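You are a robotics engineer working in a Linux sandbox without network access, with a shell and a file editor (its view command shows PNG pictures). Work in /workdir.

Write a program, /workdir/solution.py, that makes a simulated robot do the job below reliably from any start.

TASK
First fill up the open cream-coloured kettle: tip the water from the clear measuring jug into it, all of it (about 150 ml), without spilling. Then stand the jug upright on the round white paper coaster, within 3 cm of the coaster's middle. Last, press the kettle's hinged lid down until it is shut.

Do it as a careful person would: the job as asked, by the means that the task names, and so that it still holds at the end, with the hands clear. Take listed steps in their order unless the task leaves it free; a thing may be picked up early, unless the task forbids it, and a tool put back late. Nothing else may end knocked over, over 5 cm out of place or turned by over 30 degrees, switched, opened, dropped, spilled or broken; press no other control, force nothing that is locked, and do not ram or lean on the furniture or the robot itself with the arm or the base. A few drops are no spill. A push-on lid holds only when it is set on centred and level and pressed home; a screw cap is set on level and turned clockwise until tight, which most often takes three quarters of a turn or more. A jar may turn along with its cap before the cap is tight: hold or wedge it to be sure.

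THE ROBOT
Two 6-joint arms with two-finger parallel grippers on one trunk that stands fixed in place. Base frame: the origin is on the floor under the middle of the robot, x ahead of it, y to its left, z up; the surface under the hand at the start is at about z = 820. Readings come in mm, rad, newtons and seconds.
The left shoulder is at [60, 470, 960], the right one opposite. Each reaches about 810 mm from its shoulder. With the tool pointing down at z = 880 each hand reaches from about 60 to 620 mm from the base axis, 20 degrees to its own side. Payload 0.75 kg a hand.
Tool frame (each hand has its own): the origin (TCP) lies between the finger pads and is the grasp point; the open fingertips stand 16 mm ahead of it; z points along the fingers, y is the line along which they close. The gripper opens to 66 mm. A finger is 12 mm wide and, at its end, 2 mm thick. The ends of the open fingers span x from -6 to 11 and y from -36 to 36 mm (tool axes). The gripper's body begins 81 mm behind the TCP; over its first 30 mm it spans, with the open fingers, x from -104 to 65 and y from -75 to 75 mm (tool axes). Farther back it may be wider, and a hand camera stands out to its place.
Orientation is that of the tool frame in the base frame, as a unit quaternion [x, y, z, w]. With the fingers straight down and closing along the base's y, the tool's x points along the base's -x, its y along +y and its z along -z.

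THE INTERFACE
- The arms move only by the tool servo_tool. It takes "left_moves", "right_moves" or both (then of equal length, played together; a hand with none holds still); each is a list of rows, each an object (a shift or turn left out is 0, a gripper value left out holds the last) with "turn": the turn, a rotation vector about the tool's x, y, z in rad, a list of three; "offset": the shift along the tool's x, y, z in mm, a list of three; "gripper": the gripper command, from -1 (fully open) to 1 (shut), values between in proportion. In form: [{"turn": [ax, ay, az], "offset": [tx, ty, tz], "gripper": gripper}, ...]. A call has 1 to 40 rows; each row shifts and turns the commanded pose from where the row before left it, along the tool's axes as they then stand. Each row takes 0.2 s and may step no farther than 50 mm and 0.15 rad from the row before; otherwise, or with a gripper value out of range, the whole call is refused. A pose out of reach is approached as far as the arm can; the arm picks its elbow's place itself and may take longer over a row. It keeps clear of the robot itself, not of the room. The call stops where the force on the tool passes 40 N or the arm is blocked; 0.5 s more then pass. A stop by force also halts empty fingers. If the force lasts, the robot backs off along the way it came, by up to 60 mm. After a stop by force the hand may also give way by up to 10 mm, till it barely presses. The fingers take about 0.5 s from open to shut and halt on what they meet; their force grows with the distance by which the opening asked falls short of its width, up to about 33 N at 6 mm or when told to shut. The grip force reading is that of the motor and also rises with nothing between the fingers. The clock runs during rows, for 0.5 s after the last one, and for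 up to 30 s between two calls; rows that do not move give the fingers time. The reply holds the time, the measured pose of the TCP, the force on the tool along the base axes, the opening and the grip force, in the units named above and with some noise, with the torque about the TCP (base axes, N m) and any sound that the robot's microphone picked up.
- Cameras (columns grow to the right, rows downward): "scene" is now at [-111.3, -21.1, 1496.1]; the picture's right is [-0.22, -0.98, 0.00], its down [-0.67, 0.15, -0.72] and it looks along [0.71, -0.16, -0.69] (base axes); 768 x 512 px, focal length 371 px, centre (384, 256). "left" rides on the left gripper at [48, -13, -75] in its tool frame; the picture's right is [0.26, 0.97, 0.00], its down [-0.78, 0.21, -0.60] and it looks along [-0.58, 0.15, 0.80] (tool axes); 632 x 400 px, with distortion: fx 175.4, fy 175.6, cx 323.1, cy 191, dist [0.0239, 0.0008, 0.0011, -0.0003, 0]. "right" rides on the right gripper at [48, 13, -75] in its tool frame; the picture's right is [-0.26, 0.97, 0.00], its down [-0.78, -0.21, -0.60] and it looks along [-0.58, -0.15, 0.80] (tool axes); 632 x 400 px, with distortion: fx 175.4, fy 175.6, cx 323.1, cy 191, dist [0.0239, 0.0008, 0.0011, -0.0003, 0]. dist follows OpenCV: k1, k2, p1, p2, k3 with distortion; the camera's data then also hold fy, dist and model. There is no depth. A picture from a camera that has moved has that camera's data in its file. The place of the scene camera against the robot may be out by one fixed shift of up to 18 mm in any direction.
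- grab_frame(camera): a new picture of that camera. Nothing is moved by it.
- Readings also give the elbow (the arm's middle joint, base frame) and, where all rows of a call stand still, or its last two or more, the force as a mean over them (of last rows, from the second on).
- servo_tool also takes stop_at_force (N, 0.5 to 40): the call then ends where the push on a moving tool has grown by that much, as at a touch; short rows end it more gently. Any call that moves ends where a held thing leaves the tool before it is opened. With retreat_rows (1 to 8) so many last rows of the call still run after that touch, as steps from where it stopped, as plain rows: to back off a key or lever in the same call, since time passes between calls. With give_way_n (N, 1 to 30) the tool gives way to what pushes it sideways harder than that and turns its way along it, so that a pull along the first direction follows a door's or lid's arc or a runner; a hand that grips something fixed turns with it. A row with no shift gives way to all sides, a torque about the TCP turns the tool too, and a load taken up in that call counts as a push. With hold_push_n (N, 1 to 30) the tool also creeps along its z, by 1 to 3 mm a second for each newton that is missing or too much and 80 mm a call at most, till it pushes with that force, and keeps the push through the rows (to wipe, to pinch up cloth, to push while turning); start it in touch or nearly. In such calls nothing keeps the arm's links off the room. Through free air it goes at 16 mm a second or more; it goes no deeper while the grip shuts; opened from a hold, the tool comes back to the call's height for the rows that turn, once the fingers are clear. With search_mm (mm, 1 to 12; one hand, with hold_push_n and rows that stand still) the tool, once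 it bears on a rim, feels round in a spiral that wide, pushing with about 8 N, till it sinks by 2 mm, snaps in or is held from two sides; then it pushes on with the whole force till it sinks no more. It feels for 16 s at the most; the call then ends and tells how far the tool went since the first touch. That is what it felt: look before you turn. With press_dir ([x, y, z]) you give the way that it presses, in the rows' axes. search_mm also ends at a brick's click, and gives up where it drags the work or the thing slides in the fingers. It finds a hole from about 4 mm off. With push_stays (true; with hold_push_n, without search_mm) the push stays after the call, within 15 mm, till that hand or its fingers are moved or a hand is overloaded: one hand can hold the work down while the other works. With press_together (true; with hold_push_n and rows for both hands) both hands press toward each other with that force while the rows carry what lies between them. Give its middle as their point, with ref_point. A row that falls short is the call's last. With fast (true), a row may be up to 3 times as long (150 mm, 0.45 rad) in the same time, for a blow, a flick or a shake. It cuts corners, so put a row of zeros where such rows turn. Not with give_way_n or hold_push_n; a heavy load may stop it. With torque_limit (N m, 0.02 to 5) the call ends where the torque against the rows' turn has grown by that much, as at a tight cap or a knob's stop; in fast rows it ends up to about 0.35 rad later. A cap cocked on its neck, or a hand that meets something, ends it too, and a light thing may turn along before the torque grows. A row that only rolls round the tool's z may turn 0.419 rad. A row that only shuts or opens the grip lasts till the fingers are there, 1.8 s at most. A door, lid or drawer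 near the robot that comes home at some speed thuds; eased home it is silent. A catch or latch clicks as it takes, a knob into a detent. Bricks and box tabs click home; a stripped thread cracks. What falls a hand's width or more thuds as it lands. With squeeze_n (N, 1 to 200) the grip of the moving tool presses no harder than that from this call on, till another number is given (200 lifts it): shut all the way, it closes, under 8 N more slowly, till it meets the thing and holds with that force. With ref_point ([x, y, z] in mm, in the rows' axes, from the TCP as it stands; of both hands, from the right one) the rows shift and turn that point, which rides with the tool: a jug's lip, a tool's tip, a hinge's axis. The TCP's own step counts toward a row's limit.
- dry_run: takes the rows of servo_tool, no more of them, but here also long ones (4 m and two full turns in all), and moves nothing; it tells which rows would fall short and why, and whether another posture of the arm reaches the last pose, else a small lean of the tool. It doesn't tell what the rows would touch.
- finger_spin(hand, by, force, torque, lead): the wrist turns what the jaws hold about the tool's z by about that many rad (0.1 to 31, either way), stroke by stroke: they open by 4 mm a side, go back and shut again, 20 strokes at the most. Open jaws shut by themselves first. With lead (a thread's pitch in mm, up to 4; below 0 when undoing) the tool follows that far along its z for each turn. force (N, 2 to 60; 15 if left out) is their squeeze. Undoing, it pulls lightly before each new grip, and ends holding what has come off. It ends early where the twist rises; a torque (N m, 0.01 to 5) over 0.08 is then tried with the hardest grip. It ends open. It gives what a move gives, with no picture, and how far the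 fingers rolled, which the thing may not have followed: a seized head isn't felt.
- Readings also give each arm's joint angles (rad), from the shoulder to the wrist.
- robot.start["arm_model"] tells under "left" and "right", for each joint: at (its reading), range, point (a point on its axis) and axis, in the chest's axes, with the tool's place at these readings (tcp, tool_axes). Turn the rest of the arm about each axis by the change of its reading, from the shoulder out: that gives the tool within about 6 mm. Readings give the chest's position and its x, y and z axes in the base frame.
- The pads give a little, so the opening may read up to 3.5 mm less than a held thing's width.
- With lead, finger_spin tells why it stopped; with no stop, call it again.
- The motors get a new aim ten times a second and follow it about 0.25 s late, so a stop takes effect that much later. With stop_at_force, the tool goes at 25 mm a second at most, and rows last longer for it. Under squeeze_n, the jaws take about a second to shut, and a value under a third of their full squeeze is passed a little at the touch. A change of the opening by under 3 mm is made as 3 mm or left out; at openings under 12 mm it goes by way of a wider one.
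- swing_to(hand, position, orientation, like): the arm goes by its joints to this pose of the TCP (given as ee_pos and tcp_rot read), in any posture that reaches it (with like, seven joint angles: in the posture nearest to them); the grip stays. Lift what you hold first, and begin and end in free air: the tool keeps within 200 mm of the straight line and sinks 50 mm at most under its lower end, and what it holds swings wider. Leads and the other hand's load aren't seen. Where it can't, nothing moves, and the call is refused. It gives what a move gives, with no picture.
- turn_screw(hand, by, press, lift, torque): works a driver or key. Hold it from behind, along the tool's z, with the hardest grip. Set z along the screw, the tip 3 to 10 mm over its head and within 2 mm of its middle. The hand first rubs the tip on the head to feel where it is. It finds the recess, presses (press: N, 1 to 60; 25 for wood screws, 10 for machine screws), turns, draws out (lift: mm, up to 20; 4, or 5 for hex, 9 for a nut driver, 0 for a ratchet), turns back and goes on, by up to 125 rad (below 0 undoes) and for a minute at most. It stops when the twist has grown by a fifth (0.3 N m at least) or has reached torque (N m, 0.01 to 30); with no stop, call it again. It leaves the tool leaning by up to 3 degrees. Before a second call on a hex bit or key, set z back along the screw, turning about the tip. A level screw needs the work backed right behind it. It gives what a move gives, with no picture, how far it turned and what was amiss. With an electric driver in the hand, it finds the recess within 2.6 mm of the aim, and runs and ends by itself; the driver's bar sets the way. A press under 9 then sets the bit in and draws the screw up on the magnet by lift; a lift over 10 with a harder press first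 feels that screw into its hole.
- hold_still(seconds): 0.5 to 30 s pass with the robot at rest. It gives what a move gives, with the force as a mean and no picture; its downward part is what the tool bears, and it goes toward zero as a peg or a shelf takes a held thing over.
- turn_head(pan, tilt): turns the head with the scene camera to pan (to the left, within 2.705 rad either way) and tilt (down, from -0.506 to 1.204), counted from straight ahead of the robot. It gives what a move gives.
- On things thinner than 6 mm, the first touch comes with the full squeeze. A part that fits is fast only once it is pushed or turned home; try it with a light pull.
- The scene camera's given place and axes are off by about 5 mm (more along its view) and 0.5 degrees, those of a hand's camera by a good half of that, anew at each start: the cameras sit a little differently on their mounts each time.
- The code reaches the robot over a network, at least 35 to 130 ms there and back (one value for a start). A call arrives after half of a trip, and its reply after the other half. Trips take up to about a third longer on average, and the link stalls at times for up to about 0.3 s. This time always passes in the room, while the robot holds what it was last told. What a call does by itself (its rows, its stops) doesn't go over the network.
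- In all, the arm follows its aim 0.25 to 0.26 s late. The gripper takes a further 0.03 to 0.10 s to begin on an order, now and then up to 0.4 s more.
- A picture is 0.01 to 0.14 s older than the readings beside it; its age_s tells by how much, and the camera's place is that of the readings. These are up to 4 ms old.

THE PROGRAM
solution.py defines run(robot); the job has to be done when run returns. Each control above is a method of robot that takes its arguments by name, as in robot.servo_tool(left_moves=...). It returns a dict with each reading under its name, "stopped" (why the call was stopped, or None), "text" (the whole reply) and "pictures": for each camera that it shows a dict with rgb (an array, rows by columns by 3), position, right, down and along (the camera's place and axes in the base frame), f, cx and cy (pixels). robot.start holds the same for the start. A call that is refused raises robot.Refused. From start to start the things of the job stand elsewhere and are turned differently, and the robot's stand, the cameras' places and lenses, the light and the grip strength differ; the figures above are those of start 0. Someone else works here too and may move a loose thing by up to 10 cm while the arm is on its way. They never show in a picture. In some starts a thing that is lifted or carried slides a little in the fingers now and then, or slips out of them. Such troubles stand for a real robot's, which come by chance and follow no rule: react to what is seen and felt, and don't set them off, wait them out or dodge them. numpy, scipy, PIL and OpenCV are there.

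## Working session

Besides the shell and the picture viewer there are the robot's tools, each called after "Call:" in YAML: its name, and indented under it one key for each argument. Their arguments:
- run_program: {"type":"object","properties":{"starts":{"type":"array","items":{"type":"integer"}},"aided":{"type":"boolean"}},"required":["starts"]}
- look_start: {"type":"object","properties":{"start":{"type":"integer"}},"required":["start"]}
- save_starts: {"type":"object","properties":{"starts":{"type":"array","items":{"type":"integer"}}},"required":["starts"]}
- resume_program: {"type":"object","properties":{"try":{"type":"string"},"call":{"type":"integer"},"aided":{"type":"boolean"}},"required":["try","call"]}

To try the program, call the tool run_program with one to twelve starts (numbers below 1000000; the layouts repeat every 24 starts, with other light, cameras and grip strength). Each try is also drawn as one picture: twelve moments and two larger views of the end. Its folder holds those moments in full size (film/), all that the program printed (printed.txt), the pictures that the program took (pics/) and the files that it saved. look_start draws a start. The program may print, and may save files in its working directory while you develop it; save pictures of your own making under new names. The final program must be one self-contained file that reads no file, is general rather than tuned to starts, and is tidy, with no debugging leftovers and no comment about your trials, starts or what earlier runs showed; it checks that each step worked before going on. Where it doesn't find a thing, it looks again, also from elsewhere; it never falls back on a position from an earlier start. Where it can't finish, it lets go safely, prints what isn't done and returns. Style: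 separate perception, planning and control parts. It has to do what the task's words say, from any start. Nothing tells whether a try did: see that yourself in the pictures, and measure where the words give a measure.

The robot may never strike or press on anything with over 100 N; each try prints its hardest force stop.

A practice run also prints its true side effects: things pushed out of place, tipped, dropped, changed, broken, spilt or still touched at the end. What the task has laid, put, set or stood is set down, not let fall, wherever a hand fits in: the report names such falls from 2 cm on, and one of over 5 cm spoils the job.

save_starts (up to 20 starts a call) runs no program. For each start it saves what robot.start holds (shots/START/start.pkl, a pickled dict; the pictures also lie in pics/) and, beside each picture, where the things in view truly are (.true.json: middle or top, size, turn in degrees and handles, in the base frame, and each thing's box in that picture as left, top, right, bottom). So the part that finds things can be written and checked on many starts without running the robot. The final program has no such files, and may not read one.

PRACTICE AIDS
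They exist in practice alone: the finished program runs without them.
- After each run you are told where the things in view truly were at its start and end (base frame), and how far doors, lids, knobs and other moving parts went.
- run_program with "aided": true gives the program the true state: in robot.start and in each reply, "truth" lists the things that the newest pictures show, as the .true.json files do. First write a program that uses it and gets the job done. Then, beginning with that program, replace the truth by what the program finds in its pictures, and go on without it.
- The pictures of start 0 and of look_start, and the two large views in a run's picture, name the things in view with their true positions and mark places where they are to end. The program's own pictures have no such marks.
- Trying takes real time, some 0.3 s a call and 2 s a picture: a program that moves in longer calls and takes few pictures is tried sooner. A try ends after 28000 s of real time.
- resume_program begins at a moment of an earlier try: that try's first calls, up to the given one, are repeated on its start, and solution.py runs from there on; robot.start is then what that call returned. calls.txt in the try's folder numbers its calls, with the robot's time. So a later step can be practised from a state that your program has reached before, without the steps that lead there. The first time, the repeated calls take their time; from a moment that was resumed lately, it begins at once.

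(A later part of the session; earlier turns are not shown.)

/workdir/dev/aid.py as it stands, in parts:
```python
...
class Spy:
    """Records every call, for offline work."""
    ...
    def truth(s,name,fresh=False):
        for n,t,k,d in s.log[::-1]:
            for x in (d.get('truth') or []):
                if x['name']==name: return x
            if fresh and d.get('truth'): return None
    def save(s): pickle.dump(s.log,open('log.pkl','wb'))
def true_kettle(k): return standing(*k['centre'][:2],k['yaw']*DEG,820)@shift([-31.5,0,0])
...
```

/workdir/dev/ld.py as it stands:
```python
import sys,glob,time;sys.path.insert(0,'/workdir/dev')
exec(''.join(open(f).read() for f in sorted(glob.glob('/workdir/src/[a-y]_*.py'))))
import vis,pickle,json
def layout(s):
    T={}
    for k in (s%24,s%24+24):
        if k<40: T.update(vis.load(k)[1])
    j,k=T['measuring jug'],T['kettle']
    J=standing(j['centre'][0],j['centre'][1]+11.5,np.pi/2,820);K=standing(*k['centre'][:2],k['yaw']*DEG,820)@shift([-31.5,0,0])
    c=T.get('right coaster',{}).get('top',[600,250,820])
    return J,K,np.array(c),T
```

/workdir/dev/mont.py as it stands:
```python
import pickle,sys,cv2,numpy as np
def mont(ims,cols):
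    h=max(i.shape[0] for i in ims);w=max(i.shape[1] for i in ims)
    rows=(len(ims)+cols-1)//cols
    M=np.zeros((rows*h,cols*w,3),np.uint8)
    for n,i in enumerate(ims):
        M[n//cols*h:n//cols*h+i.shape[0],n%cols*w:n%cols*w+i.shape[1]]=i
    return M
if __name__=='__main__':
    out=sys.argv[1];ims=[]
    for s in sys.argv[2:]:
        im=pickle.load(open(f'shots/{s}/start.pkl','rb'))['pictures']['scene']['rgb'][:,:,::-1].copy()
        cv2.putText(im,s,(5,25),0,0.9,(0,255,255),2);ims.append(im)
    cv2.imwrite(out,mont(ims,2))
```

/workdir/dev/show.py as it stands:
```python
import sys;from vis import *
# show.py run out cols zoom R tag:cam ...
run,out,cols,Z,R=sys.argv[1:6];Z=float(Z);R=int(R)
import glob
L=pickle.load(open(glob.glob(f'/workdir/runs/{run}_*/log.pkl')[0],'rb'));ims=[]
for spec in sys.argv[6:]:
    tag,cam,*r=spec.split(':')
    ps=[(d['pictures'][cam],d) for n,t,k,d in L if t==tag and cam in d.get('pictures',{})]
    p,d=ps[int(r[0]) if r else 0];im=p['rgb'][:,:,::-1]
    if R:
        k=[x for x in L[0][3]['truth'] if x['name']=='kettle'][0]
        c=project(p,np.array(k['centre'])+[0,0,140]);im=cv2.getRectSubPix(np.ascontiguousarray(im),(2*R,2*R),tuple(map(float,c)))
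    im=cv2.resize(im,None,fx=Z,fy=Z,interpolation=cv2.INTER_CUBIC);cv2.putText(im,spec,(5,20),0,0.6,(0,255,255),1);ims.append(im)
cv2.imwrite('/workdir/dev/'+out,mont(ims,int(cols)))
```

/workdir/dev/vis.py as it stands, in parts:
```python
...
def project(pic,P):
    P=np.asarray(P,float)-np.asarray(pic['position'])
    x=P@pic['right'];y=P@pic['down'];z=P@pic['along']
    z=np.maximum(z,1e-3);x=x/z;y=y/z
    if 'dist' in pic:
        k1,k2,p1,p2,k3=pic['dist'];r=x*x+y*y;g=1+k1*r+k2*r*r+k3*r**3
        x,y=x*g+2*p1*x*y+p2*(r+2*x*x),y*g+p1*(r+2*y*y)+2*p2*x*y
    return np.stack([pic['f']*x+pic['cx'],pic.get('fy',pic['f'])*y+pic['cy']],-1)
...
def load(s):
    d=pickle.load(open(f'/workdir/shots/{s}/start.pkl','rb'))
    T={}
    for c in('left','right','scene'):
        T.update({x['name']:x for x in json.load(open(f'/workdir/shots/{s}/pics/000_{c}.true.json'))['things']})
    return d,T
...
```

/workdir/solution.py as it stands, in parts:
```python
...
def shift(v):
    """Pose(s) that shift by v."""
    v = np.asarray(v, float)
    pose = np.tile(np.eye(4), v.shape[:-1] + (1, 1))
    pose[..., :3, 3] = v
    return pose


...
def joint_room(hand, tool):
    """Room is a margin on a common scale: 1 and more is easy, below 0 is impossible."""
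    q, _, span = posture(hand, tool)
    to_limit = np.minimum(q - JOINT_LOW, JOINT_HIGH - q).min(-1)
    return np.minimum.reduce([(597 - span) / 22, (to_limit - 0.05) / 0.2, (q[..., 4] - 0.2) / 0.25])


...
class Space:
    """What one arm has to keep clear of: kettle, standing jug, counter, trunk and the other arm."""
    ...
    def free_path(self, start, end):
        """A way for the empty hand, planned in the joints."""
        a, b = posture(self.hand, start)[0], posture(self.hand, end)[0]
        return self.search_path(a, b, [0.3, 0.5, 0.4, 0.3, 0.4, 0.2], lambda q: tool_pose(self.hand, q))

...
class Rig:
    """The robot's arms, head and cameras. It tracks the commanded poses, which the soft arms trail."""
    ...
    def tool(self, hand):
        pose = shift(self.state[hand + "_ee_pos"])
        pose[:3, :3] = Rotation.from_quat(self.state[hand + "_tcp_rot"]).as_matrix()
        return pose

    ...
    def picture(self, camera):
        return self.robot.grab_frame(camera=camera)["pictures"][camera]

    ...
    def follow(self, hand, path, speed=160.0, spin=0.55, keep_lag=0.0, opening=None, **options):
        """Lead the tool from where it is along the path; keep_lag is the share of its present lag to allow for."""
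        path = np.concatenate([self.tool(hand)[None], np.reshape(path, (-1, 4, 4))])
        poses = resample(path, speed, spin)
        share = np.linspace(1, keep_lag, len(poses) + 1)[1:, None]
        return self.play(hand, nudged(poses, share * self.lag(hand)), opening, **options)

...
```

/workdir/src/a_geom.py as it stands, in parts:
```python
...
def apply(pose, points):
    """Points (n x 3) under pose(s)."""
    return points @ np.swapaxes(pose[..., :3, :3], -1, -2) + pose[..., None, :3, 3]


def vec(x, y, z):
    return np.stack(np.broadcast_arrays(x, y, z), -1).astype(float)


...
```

```bash
cd /workdir && cat runs/007_start4/printed.txt | head -60; sed -n 40,50p runs/007_start4/calls.txt | cut -c1-300
```

```text
free room 2.262768928988509
pre right t 7.9 err [3.5, -0.4, -1.0, -0.6, -0.1, 0.1] lag [-3.5, 0.4, 1.0, 0.6, 0.1, -0.1] F [1.0, 2.0, 4.0] w 36.1 0.0
   moved [0.0, 0.0, 0.0] 0.0
mid right t 9.9 err [-4.2, -2.1, -3.6, -0.6, -0.2, -0.2] lag [0.7, 2.5, 4.5, 1.1, 0.4, 0.0] F [-3.0, -16.0, 4.0] w 36.1 0.0
mid right t 11.2 err [1.4, 0.2, 0.0, 0.2, -0.1, -0.3] lag [-0.7, 2.3, 4.5, 0.9, 0.4, 0.3] F [-3.0, -16.0, 3.0] w 36.1 0.1
at right t 13.1 err [-0.1, -0.8, -0.1, 0.1, 0.3, 0.1] lag [-0.6, 3.1, 4.6, 0.8, 0.1, 0.2] F [-5.0, -18.0, 4.0] w 35.9 0.1
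shut right t 15.2 err [2.3, -0.7, 0.0, 0.6, 0.2, -0.1] lag [-3.0, 3.0, 4.5, 0.3, 0.3, 0.4] F [-4.0, -12.0, 4.0] w 9.7 27.0
      true-read at tcp [8.6, 13.2, 1.2, -0.8, -0.2, 4.2] lip [-4.0, 13.0, -1.0] tilt 0.0
lift right t 17.5 err [0.4, -1.3, -15.0, -2.7, 0.3, 0.3] lag [-0.4, 1.3, 30.0, 2.7, -0.3, -0.3] F [4.0, 13.0, -10.0] w 9.4 26.7
      true-read at tcp [8.3, 12.7, 0.4, -1.0, -1.7, 3.6] lip [-4.0, 13.0, -3.0] tilt 4.0
pour 20.0 [-15. -10. 251.] 28.322243622680055
room 1.3992372254394883
entry right t 24.0 err [-2.0, 9.0, 9.0, -0.7, 0.9, -0.1] lag [1.9, -8.3, 6.0, 2.1, -1.1, -0.1] F [3.0, 15.0, -0.0] w 9.4 27.3
entry right t 25.4 err [1.8, -0.4, -0.6, 0.0, 0.1, -0.2] lag [0.1, -7.9, 6.7, 2.0, -1.2, 0.1] F [3.0, 12.0, -1.0] w 9.4 26.3
observer [179.0, 5.0, 1131.0] 1.7803178720736492
tip45 right t 30.7 err [1.3, -1.4, -0.6, 0.1, 0.2, -0.1] lag [-1.1, -5.4, 6.8, 1.8, -1.4, 0.1] F [5.0, 13.0, -0.0] w 9.4 26.6
      true-read at tcp [15.6, -9.5, 1.1, -1.2, 3.7, -0.4] lip [11.0, -12.0, -5.0] tilt 48.0
      lip in kettle frame [-16.0, -28.0, 260.0]
tip58 right t 34.5 err [-3.7, -4.4, 4.2, 1.4, -0.9, 0.2] lag [2.6, -1.0, 2.6, 0.4, -0.5, -0.1] F [-2.0, -10.0, -8.0] w 9.4 27.0
      true-read at tcp [14.0, -13.0, 2.9, -0.2, 4.8, -4.7] lip [14.0, -18.0, -2.0] tilt 59.0
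      lip in kettle frame [-19.0, -16.0, 264.0]
tip70 right t 38.3 err [0.6, -0.1, -1.2, -0.1, -0.2, 0.0] lag [2.0, -0.9, 3.8, 0.5, -0.3, -0.1] F [-4.0, -12.0, -8.0] w 9.4 26.2
      true-read at tcp [9.4, -12.0, 6.9, -1.4, 0.7, 1.4] lip [5.0, -15.0, 4.0] tilt 72.0
      lip in kettle frame [-18.0, -3.0, 256.0]
tip80 right t 41.4 err [-0.9, 0.5, 0.0, 0.1, -0.1, -0.1] lag [3.0, -1.4, 3.8, 0.3, -0.2, -0.0] F [-4.0, -10.0, -6.0] w 9.4 27.1
      true-read at tcp [8.7, -12.6, 8.2, -1.2, 1.1, -1.9] lip [8.0, -17.0, 6.0] tilt 81.0
      lip in kettle frame [-15.0, -12.0, 253.0]
tip90 right t 44.4 err [0.6, -2.0, 0.5, 0.0, -0.1, -0.1] lag [2.4, 0.6, 3.3, 0.3, -0.1, 0.1] F [-6.0, -14.0, -7.0] w 9.2 26.9
      true-read at tcp [8.1, -12.8, 10.2, -1.8, 0.9, -3.1] lip [7.0, -19.0, 9.0] tilt 92.0
      lip in kettle frame [-17.0, -13.0, 254.0]
tip103 right t 48.1 err [-0.3, 2.4, -1.3, 0.2, -0.2, 0.1] lag [2.7, -1.8, 4.6, 0.1, 0.0, -0.0] F [-7.0, -16.0, -8.0] w 9.4 27.2
      true-read at tcp [6.5, -12.7, 13.6, -1.5, -0.3, -3.6] lip [8.0, -17.0, 14.0] tilt 104.0
      lip in kettle frame [-12.0, -7.0, 255.0]
carry room 1.324588069952183
     NOTE 45 stopped in row 10 (right hand): the held thing left the tool; the commanded pose is now the measured one ['heard: thud, thud', 'stopped in row 10 (right hand): the held thing left the tool; the commanded pose is now the measured one']
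above right t 63.1 err [-135.6, -225.5, 195.1, -20.9, 1.6, 0.9] lag [0.0, 0.0, 0.0, 0.0, 0.0, 0.0] F [-1.0, 4.0, 3.0] w 0.0 21.2
above right t 69.9 err [-1.5, 0.0, 1.8, -0.3, 0.1, 0.0] lag [1.5, -0.0, -1.8, 0.3, -0.1, -0.0] F [-4.0, -17.0, 4.0] w 0.0 21.2
      true-read at tcp [-171.7, -500.1, -914.0, 27.4, 81.1, -11.8] lip [-61.0, -538.0, -918.0] tilt 86.0
down right t 72.4 err [0.7, 0.7, 5.5, 0.3, 0.2, -0.2] lag [-0.7, -0.7, -5.5, -0.3, -0.2, 0.2] F [-1.0, 0.0, 4.0] w 0.0 21.0
      true-read at tcp [-173.9, -500.8, -887.7, 27.1, 81.0, -11.2] lip [-64.0, -538.0, -893.0] tilt 86.0
open right t 74.1 err [0.6, -0.1, 2.7, 0.2, 0.2, -0.0] lag [-0.6, 0.1, -2.7, -0.2, -0.2, 0.0] F [-3.0, -10.0, 4.0] w 36.1 0.1
   stands [-158.0, -498.0, -842.0]
Traceback (most recent call last):
  File "solution.py", line 787, in run
    T=plan_hand_over(S,g,Jh,c,spots); put(h,held,K,T); J=true_jug(robot.truth('measuring jug')); m=plan_to_coaster(J,K,c,spots); h=m.hand; held=take(h,m.grip,K); T=m.target
                                                                                                                                   ^^^^^^
AttributeError: 'NoneType' object has no attribute 'hand'
40 51.2 s grab_frame
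41 54.8 s servo_tool
42 54.9 s grab_frame
43 55.0 s grab_frame
44 59.3 s servo_tool
45 63.1 s servo_tool
46 69.9 s servo_tool
47 70.0 s grab_frame
48 70.1 s grab_frame
49 72.4 s servo_tool
50 72.5 s grab_frame
```

View /workdir/runs/007_start4/film.png

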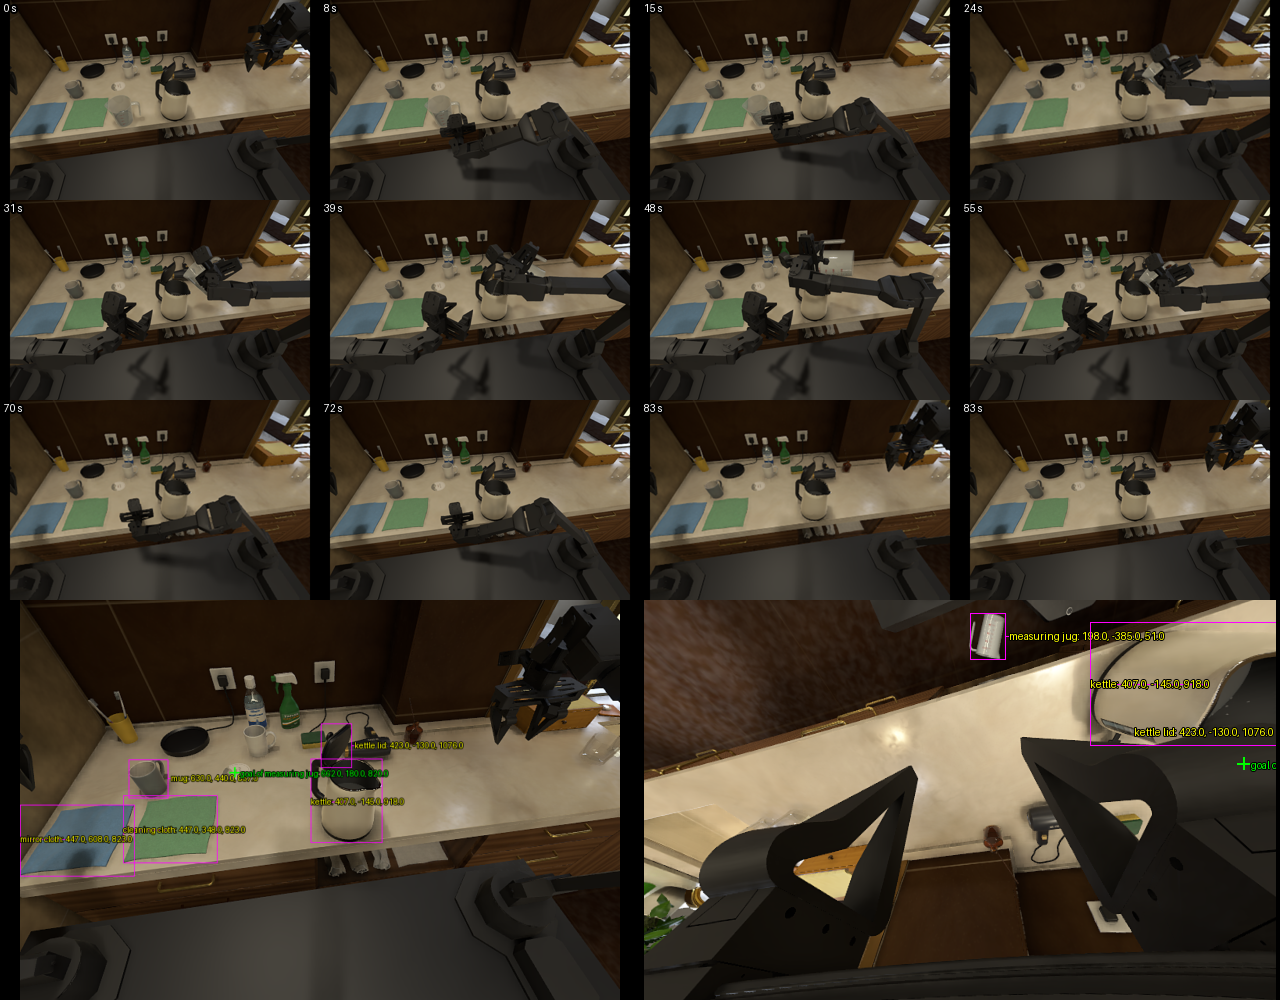

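```bash
cd /workdir/dev && sed -i "s#glob.glob(f'/workdir/runs/{run}_\*/log.pkl')\[0\]#glob.glob(f'/workdir/runs/{run}*/log.pkl')[0]#" show.py && python3 show.py 007_start4 m1.png 2 1.1 0 pre:right mid:right at:right shut:right lift:right tip45:right tip58:right back:left
```

```text
(no output)
```

View /workdir/dev/m1.png

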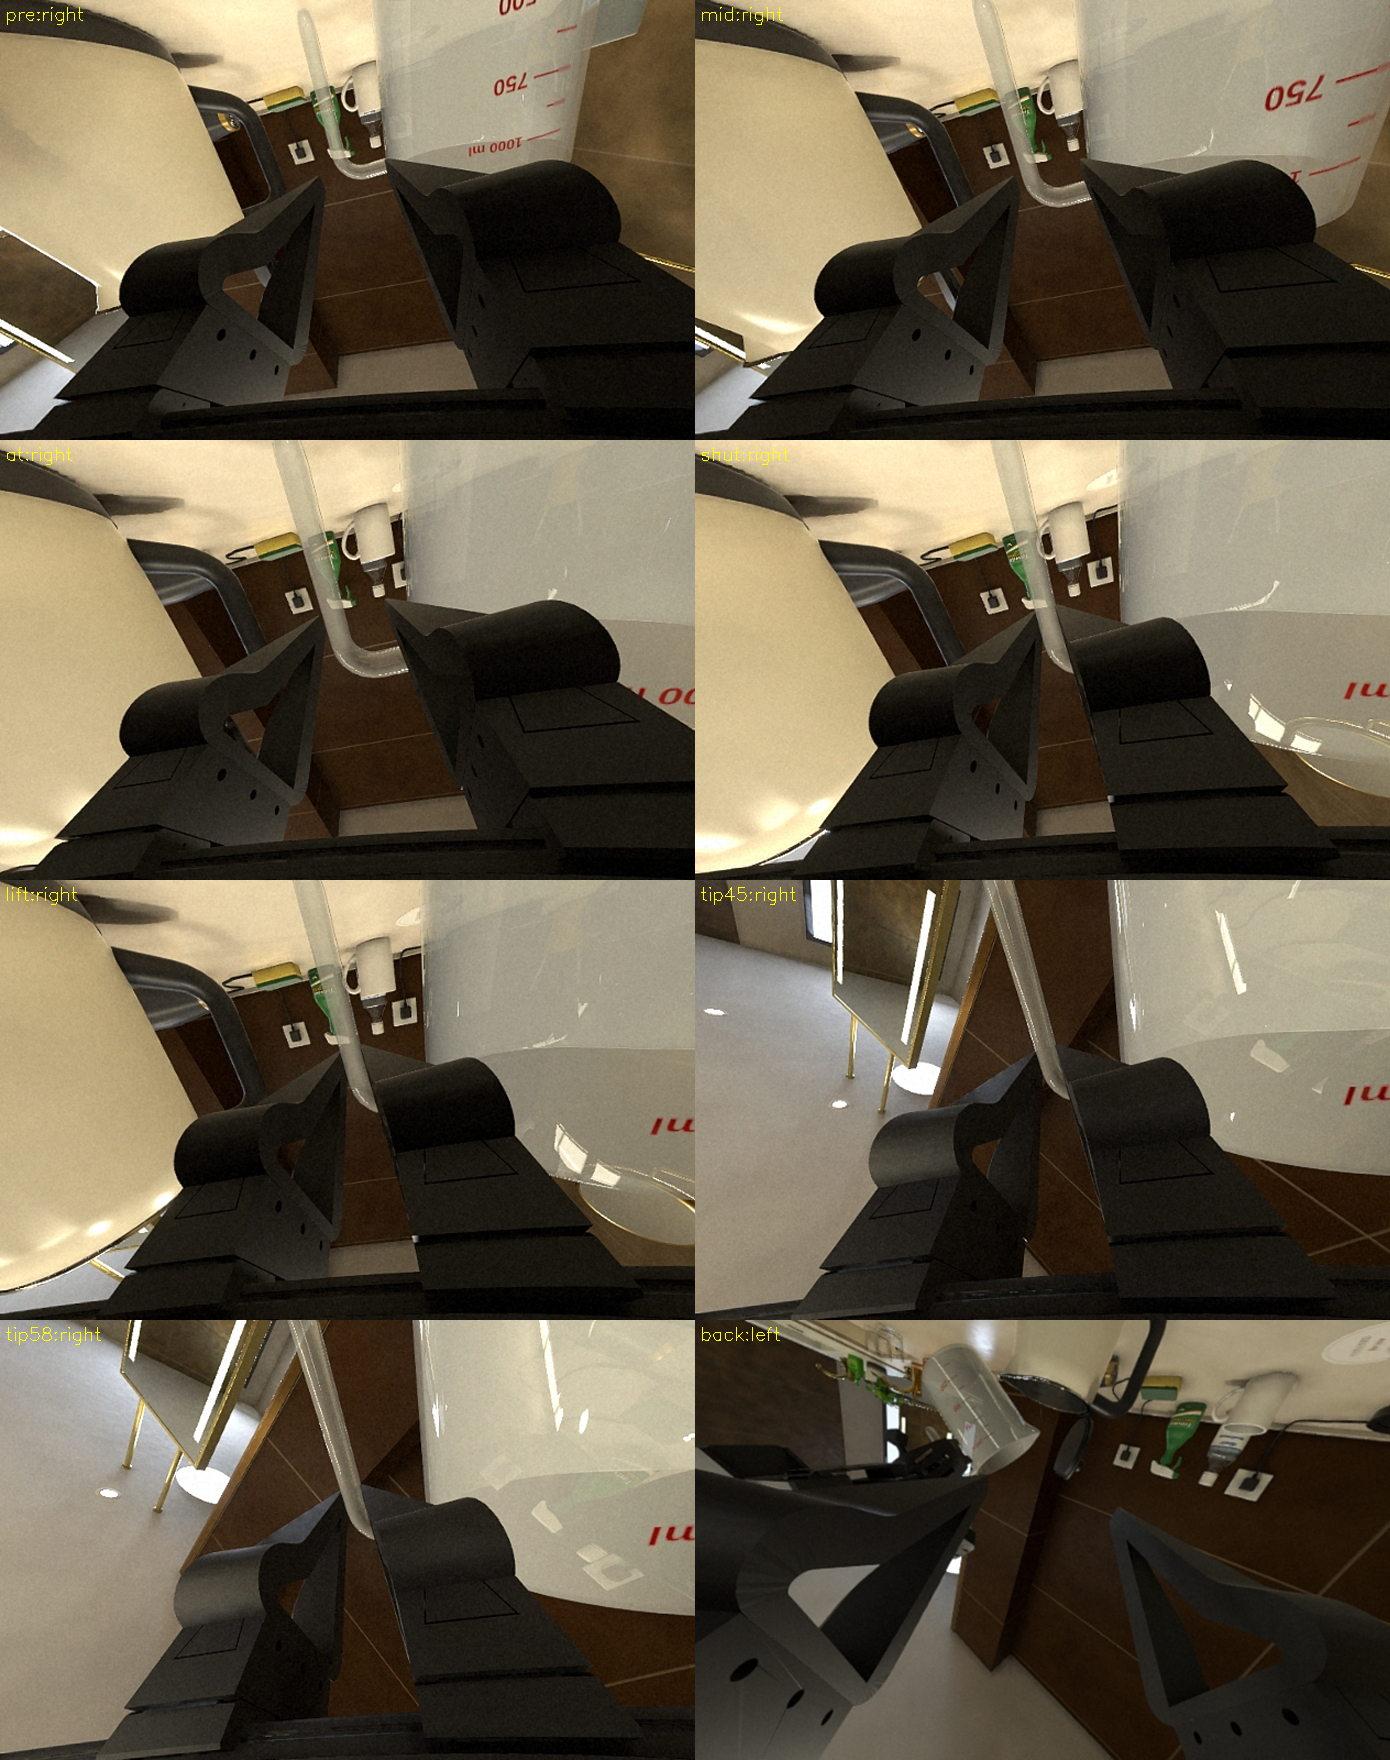

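```bash
cd /workdir && python3 - <<'E'
import pickle,json
L=pickle.load(open('runs/007_start4/log.pkl','rb'))
n,t,k,d=L[45]
rows=k['right_moves'];print(len(rows))
open('dev/e6.py','w').write('''
ROWS=%s
def run(robot):
    robot=Spy(robot); rig=Rig(robot)
    robot.tag='s'; rig.picture('right'); rig.picture('scene')
    try:
        for i in range(0,14,2):
            d=robot.servo_tool(right_moves=ROWS[i:i+2]); robot.tag='r%%d'%%i; rig.picture('right'); rig.picture('scene')
            j=robot.truth('measuring jug')
            print(i,d['clock'],d['right_grip_width'],d['right_finger_force'],d['right_ee_pos'],j['centre'],j['tilt'],j['handles'])
            if d['stopped']: break
    finally: robot.save()
'''%json.dumps(rows))
E
cat src/[a-e]_*.py dev/aid.py dev/e6.py > solution.py
```

```text
24
```

Call:
resume_program:
  try: "007_start4"
  call: 44
  aided: true

```text
start 4: the program ran to its end; ended at 65 s after 14 calls; force stops 0; side effects: jug tipped; jug was dropped, not set down; picture: runs/008_start4/film.png
truly, at the start (base frame, mm): measuring jug middle [361.0, 112.0, 892.0], turned -90.0 degrees; kettle middle [407.0, -145.0, 918.0], turned 44.0 degrees; right coaster top [662.0, 180.0, 820.0], turned -148.0 degrees; kettle lid middle [422.0, -130.0, 1076.0], turned to 81.8 degrees (shut 0.0, open 82.0); cleaning cloth middle [447.0, 348.0, 823.0], its own corners [[337.0, 463.0, 823.0], [331.0, 245.0, 823.0], [551.0, 238.0, 823.0], [557.0, 456.0, 823.0]], 100% lying open; mirror cloth middle [447.0, 608.0, 823.0], its own corners [[337.0, 723.0, 823.0], [330.0, 506.0, 823.0], [550.0, 498.0, 823.0], [557.0, 715.0, 823.0]], 100% lying open; mug middle [630.0, 440.0, 867.0], turned -20.0 degrees
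truly, at the end (base frame, mm): measuring jug middle [243.0, -470.0, 81.0], turned 25.0 degrees; kettle middle [407.0, -145.0, 918.0], turned 44.0 degrees; right coaster top [662.0, 180.0, 820.0], turned -148.0 degrees; kettle lid middle [422.0, -130.0, 1076.0], turned to 81.8 degrees (shut 0.0, open 82.0); make-up mirror arm middle [532.0, 632.0, 1380.0], turned to 60.0 degrees (shut 0.0, open 60.0); cleaning cloth middle [447.0, 348.0, 823.0], its own corners [[337.0, 463.0, 823.0], [331.0, 245.0, 823.0], [551.0, 238.0, 823.0], [557.0, 456.0, 823.0]], 100% lying open; mirror cloth middle [447.0, 608.0, 823.0], its own corners [[337.0, 723.0, 823.0], [330.0, 506.0, 823.0], [550.0, 498.0, 823.0], [557.0, 715.0, 823.0]], 100% lying open; mug middle [630.0, 440.0, 867.0], turned -20.0 degrees; make-up mirror middle [583.0, 602.0, 1480.0], turned to -0.0 degrees (shut 0.0, open 35.0)
truly, parts that move: kettle lid turns from 0 (shut) to 82 (open) degrees: 81.8 at the start, 81.8 to 81.8 on the way, 81.8 at the end; kettle switch turns from 0 (shut) to 14 (open) degrees: 0 at the start, 0 to 0 on the way, 0 at the end; top linen drawer slides from 0 (shut) to 360 (open) mm: 0 at the start, 0 to 0 on the way, 0 at the end; make-up mirror arm turns from 0 (shut) to 60 (open) degrees: 60 at the start, 60 to 60 on the way, 60 at the end; make-up mirror turns from 0 (shut) to 35 (open) degrees: -0 at the start, -0 to -0 on the way, -0 at the end
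0 60.6 8.1 26.7 [290.8, -302.3, 1164.3] [319.0, -277.0, 1086.0] 46 [[302.0, -325.0, 1149.0]]
2 61.9 7.8 27.0 [252.5, -300.9, 1173.1] [279.0, -262.0, 1099.0] 39 [[268.0, -319.0, 1154.0]]
4 63.3 7.8 27.2 [225.0, -279.4, 1172.6] [248.0, -228.0, 1103.0] 33 [[244.0, -292.0, 1152.0]]
     NOTE 12 stopped in row 2 (right hand): the held thing left the tool; the commanded pose is now the measured one ['heard: thud, thud', 'stopped in row 2 (right hand): the held thing left the tool; the commanded pose is now the measured one']
6 65.2 0.0 21.0 [222.2, -232.1, 1166.1] [230.0, -460.0, 85.0] 77 [[234.0, -449.0, 165.0]]
```

```bash
cd /workdir/dev && python3 show.py 008_start4 m1.png 2 0.9 0 s:right s:scene r2:right r2:scene r4:right r4:scene r6:right r6:scene
```

```text
(no output)
```

View /workdir/dev/m1.png

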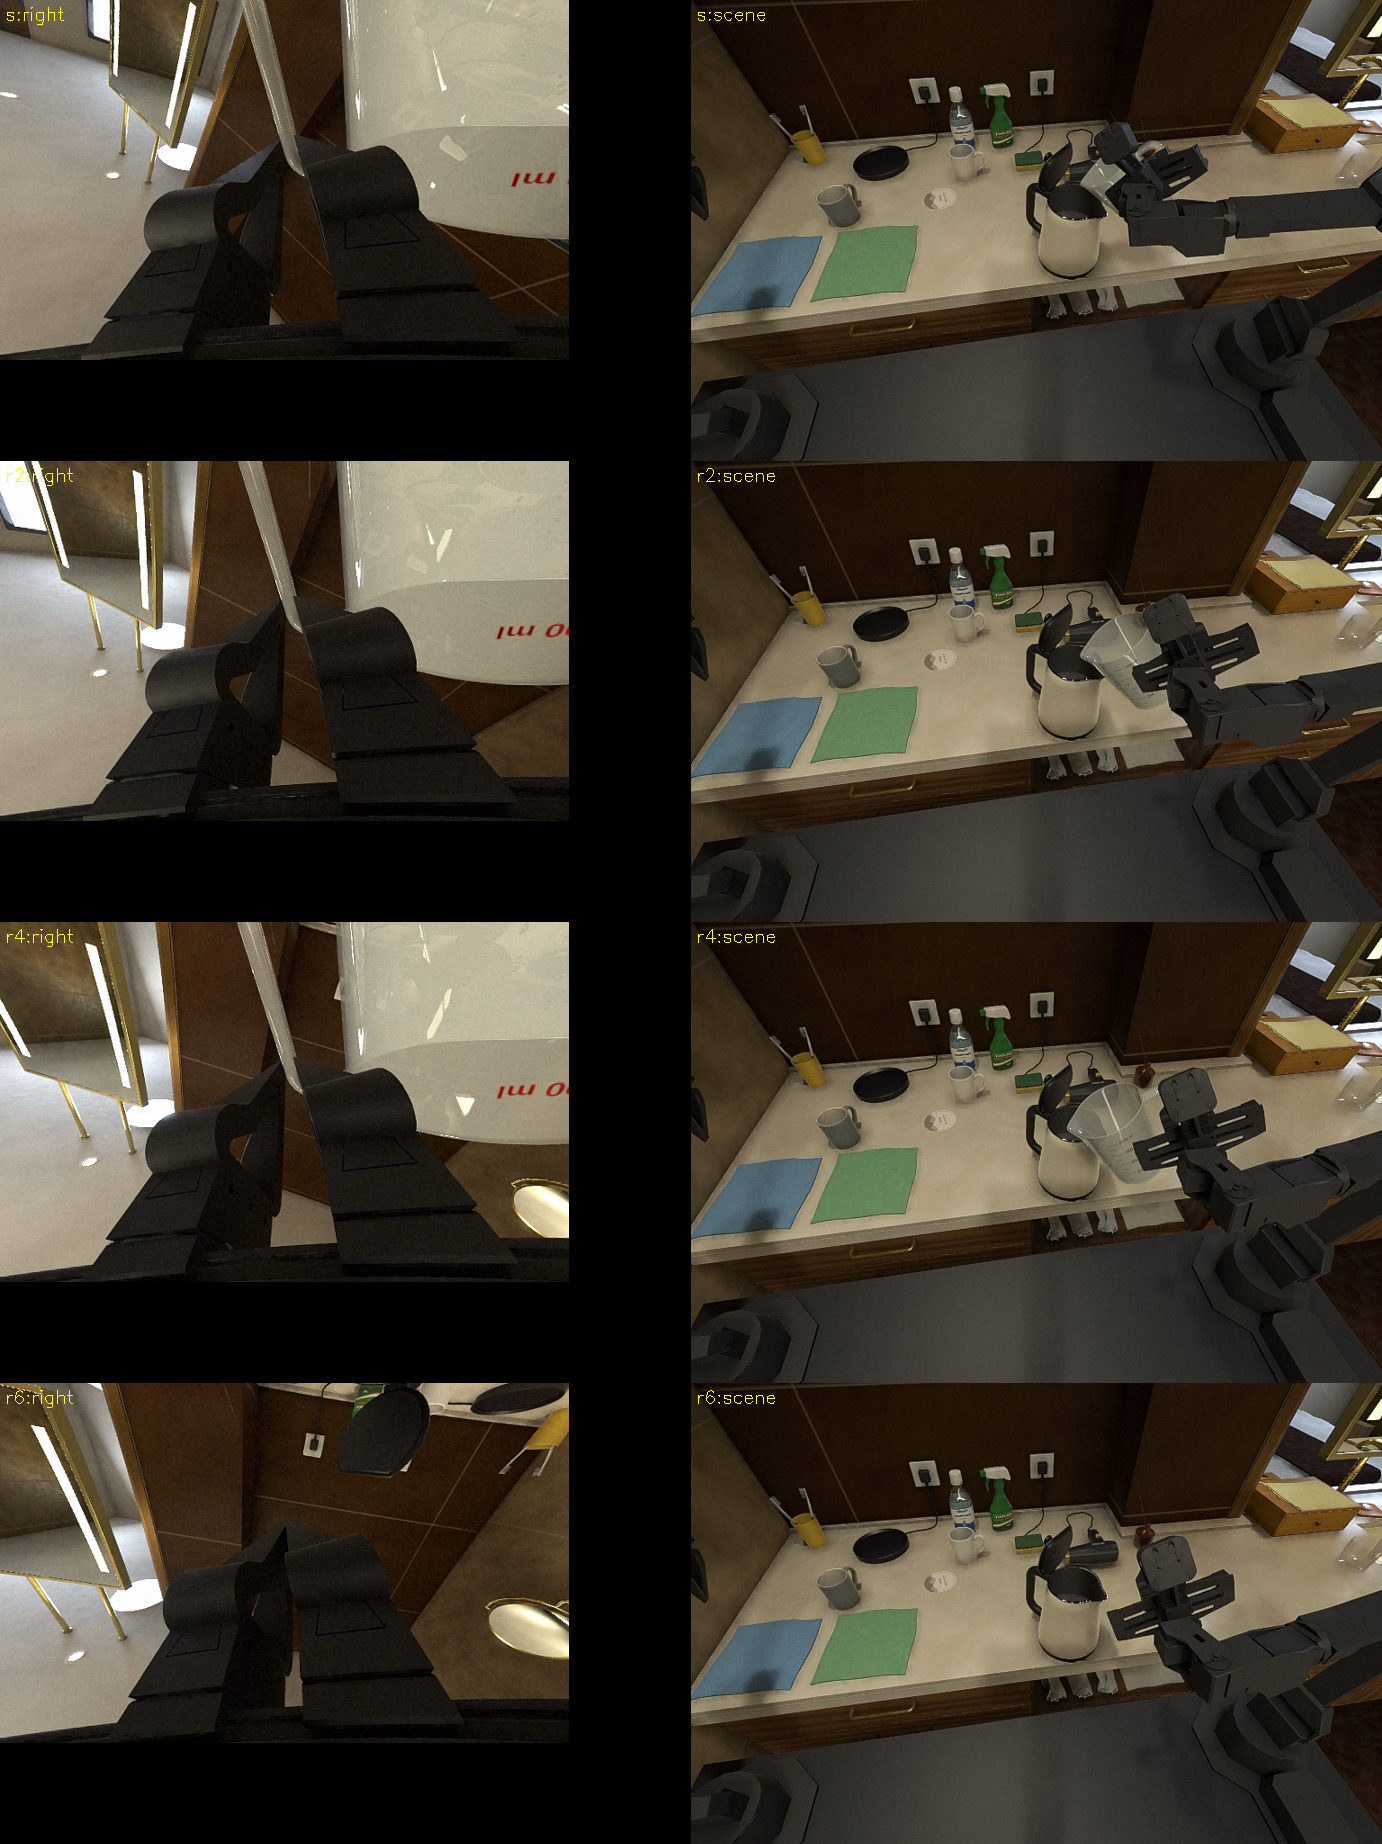

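```bash
cd /workdir/dev && python3 - <<'E'
from vis import *
ims=[]
for r in ('007_start0','007_start12','007_start14'):
    L=pickle.load(open(f'/workdir/runs/{r}/log.pkl','rb'))
    for i,(n,t,k,d) in enumerate(L):
        if n=='grab_frame' and t in('pre',) and k['camera']!='scene':
            im=d['pictures'][k['camera']]['rgb'][:,:,::-1].copy();cv2.putText(im,f'{r} {i} {t} {k["camera"]}',(5,390),0,0.6,(0,255,255),1);ims.append(im)
cv2.imwrite('m1.png',mont(ims,2))
ims=[]
for r in ('007_start0','007_start12','007_start14','007_start4'):
    L=pickle.load(open(f'/workdir/runs/{r}/log.pkl','rb'))
    for tag in('tip45','tip80'):
      for i,(n,t,k,d) in enumerate(L):
        if n=='grab_frame' and t==tag:
            im=d['pictures'][k['camera']]['rgb'][:,:,::-1].copy();cv2.putText(im,f'{r} {i} {t} {k["camera"]}',(5,390),0,0.6,(0,255,255),1);ims.append(im);break
cv2.imwrite('m2.png',mont(ims,2))
E
```

```text
(no output)
```

View /workdir/dev/m1.png

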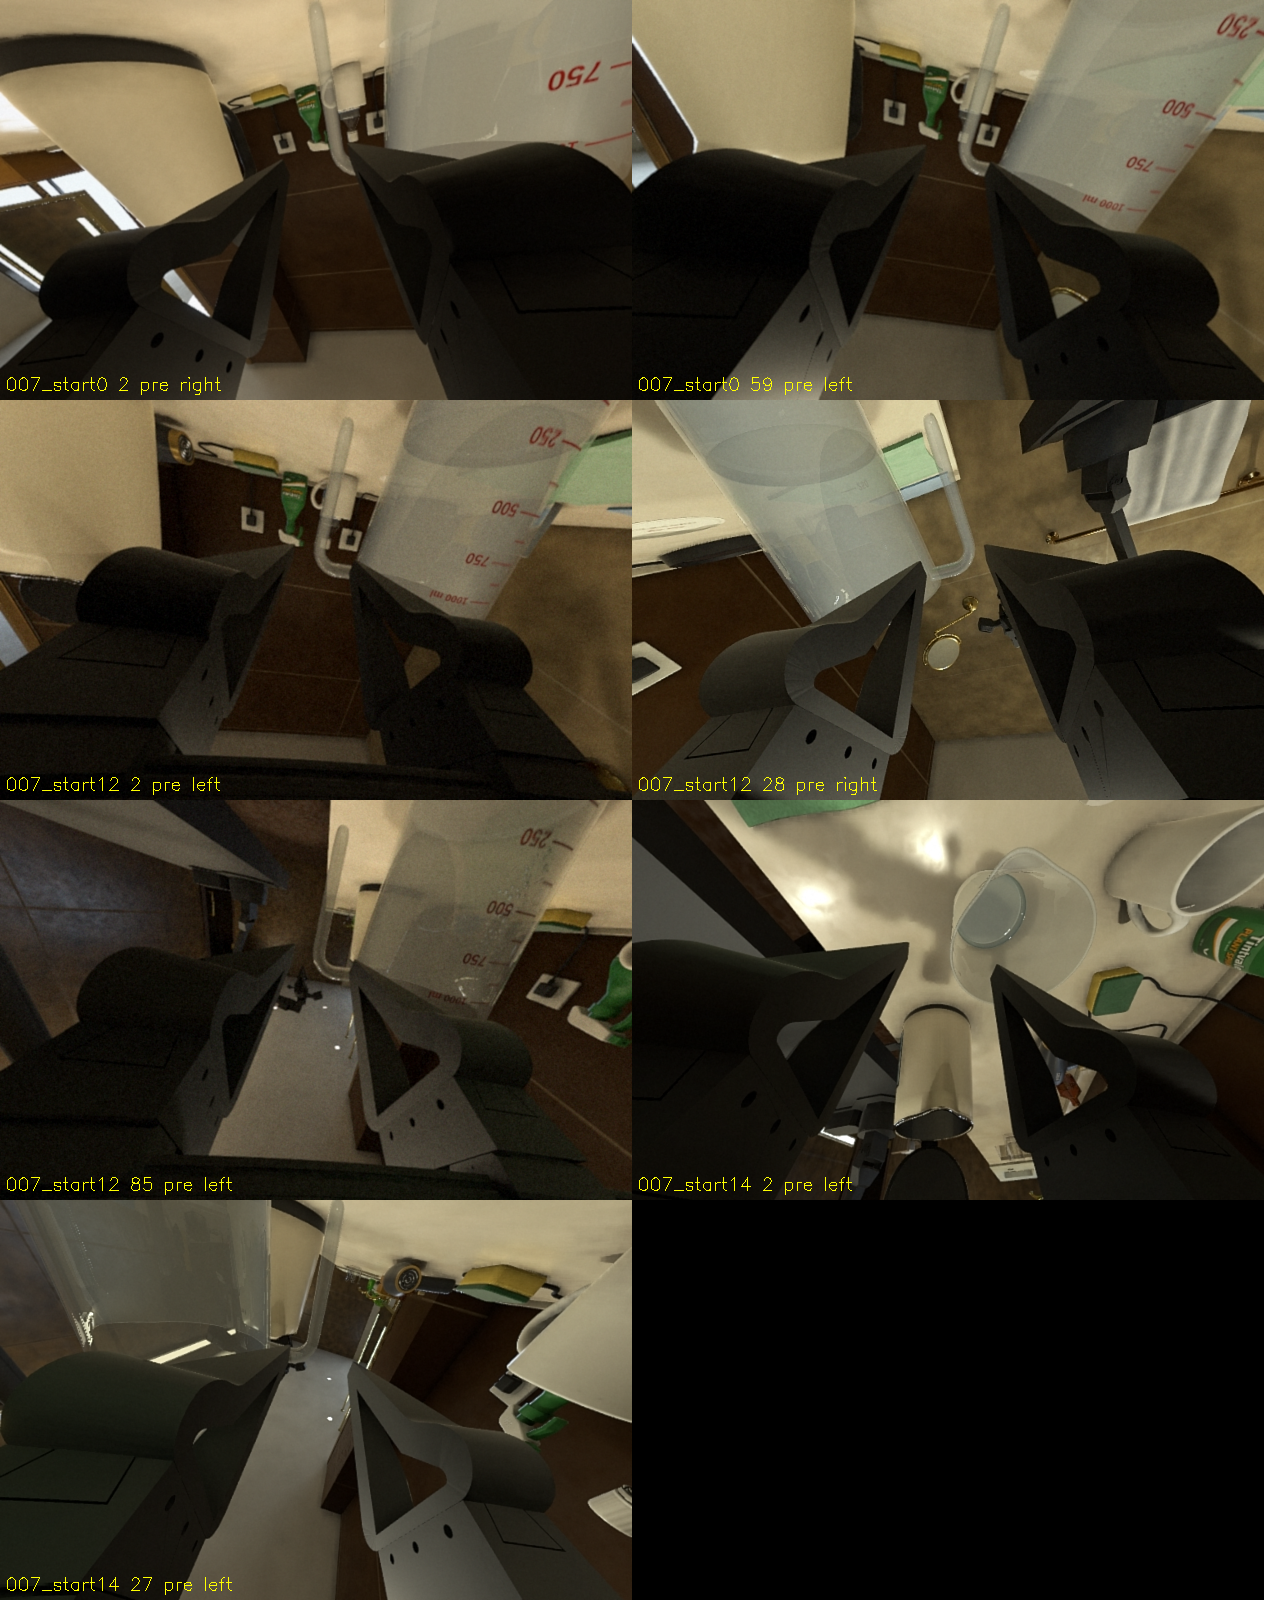

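View /workdir/dev/m2.png

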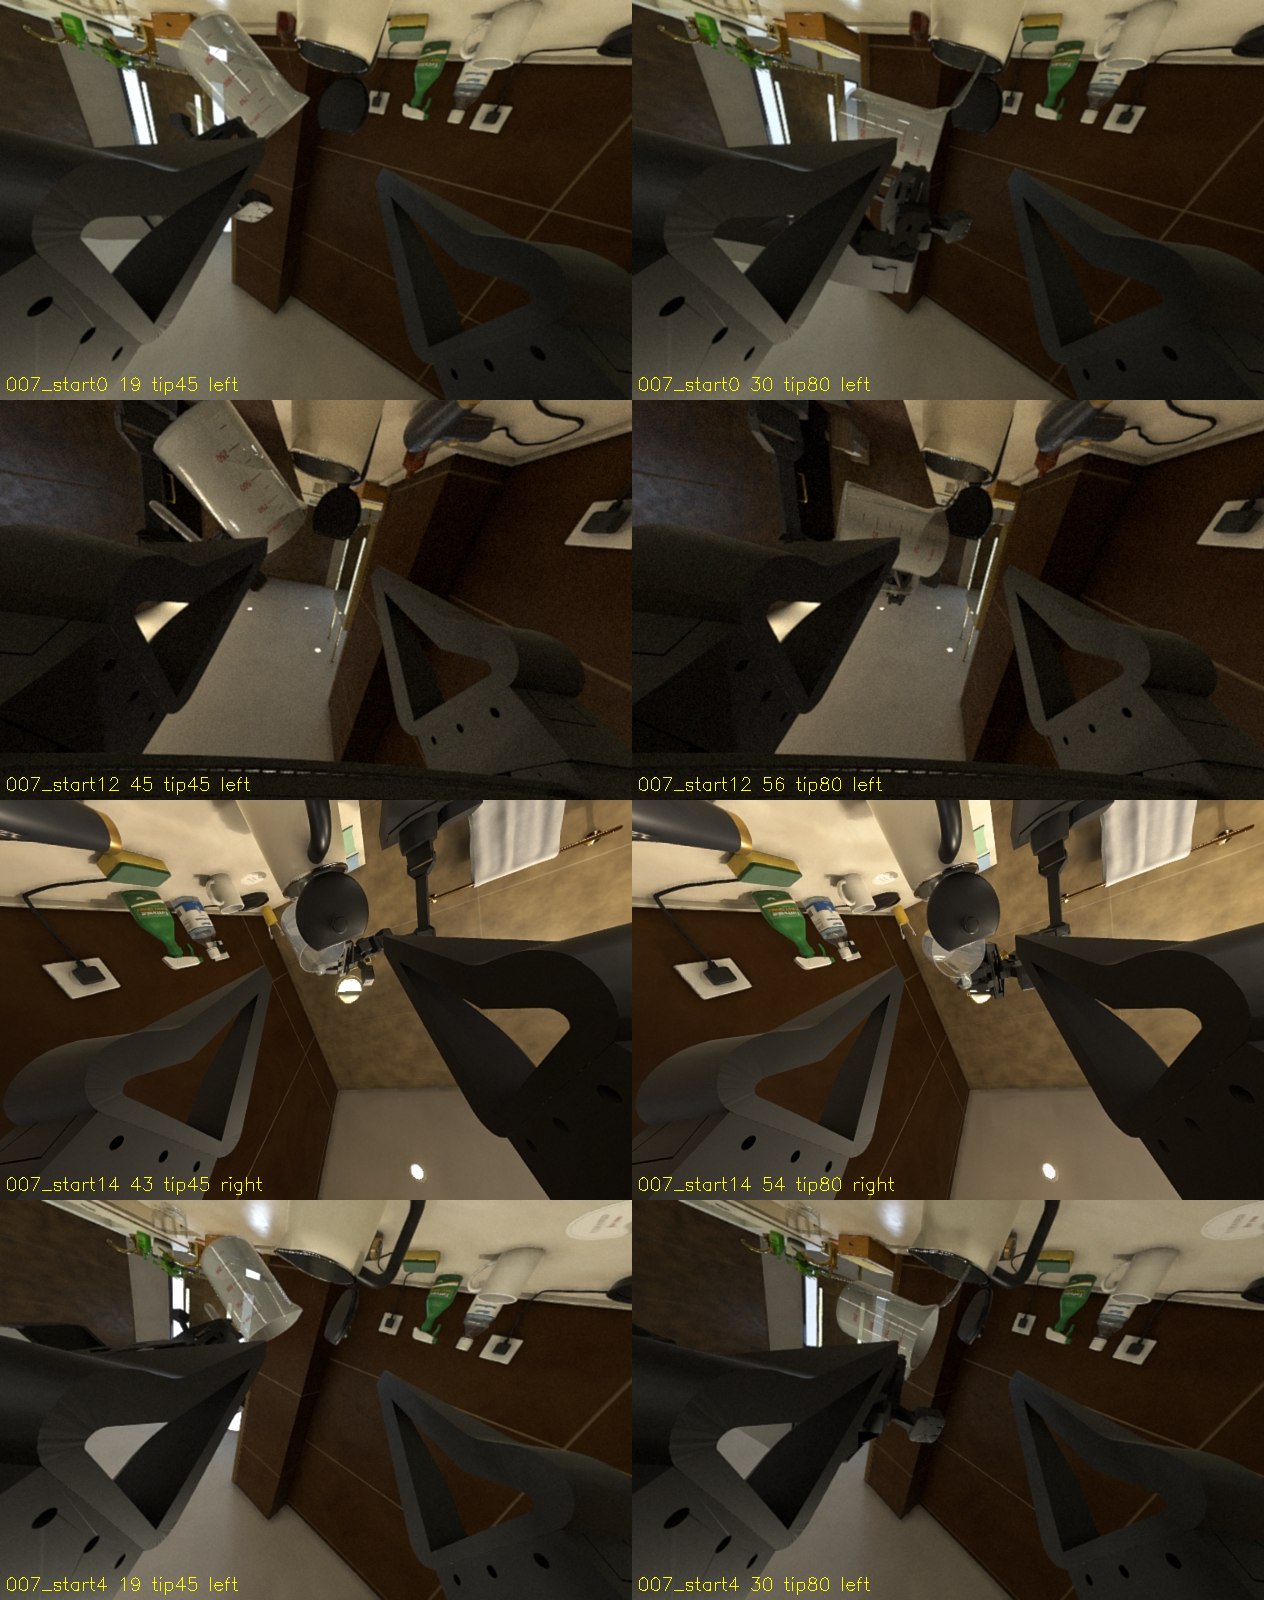

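```bash
cd /workdir && cat > dev/e7.py <<'E'
def run(robot):
    robot=Spy(robot); rig=Rig(robot)
    try:
        K=true_kettle(robot.truth('kettle')); h='left'
        p=robot.start['pictures']['scene']; c=np.array(p['position']); a=np.array(p['along'])
        at=c+a*330
        z=np.array(p['right']); 
        for tag,x in (('top',a),('side',np.cross(z,a))):
            G=shift(at); G[:3,:3]=np.c_[x,np.cross(z,x),z]
            print(tag,joint_room(h,G))
            path,room=Space(h,K).free_path(rig.tool(h),G); print(room)
            rig.follow(h,path,speed=200,spin=0.65,opening=36); robot.tag=tag; rig.picture('scene'); rig.picture(h)
    finally: robot.save()
E
cat src/[a-e]_*.py dev/aid.py dev/e7.py > solution.py
```

```text
(no output)
```

Call:
run_program:
  starts: [2]
  aided: true

```text
start 2: the program ran to its end; ended at 15 s after 6 calls; force stops 0; side effects: none; picture: runs/009_start2/film.png
truly, at the start (base frame, mm): measuring jug middle [270.0, 165.0, 892.0], turned -90.0 degrees; kettle middle [377.0, -82.0, 918.0], turned 19.0 degrees; right coaster top [479.0, 226.0, 820.0], turned 112.0 degrees; kettle lid middle [397.0, -74.0, 1076.0], turned to 81.8 degrees (shut 0.0, open 82.0); cleaning cloth middle [347.0, 398.0, 823.0], its own corners [[237.0, 513.0, 823.0], [231.0, 295.0, 823.0], [451.0, 288.0, 823.0], [457.0, 506.0, 823.0]], 100% lying open; mug middle [530.0, 490.0, 867.0], turned -20.0 degrees; mirror cloth middle [347.0, 658.0, 823.0], its own corners [[237.0, 773.0, 823.0], [230.0, 556.0, 823.0], [450.0, 548.0, 823.0], [457.0, 765.0, 823.0]], 100% lying open; spent reed middle [650.0, -452.0, 917.0], turned -90.0 degrees
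truly, at the end (base frame, mm): measuring jug middle [270.0, 165.0, 892.0], turned -90.0 degrees; kettle middle [377.0, -82.0, 918.0], turned 19.0 degrees; kettle lid middle [397.0, -74.0, 1076.0], turned to 81.8 degrees (shut 0.0, open 82.0); spent reed middle [650.0, -452.0, 917.0], turned -90.0 degrees
truly, parts that move: kettle lid turns from 0 (shut) to 82 (open) degrees: 81.8 at the start, 81.8 to 81.8 on the way, 81.8 at the end
top 0.7859273899794037
1.3951693016834643
side 0.7859273899794037
1.2325996910527828
```

```bash
cd /workdir/dev && python3 - <<'E'
from ld import *
L=pickle.load(open('/workdir/runs/009_start2/log.pkl','rb'))
ims=[]
for i,(n,t,k,d) in enumerate(L):
    if 'left_ee_pos' in d:
        T=shift(d['left_ee_pos']);T[:3,:3]=Rotation.from_quat(d['left_tcp_rot']).as_matrix()
    if n=='grab_frame' and k['camera']=='scene':
        p=d['pictures']['scene']
        # rectify onto the tool's plane
        S=4;u,v=np.meshgrid(np.arange(-200*S,50*S)/S,np.arange(-110*S,110*S)/S)
        P=vec(0,v,u) if t=='top' else vec(v,0,u)
        uv=vis.project(p,apply(T,P.reshape(-1,3))).reshape(u.shape+(2,)).astype(np.float32)-0.5
        im=cv2.remap(np.ascontiguousarray(p['rgb'][:,:,::-1]),uv[...,0],uv[...,1],cv2.INTER_CUBIC)
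        im=(255*(im/255.)**0.5).astype(np.uint8)
        for z in range(-200,50,10): cv2.line(im,((z+200)*S,0),((z+200)*S,im.shape[0]),(0,0,255) if z%50==0 else (90,90,160),1)
        for z in range(-110,110,10): cv2.line(im,(0,(z+110)*S),(im.shape[1],(z+110)*S),(0,0,255) if z%50==0 else (90,90,160),1)
        ims.append(im)
cv2.imwrite('m1.png',vis.mont(ims,1))
E
```

```text
(no output)
```

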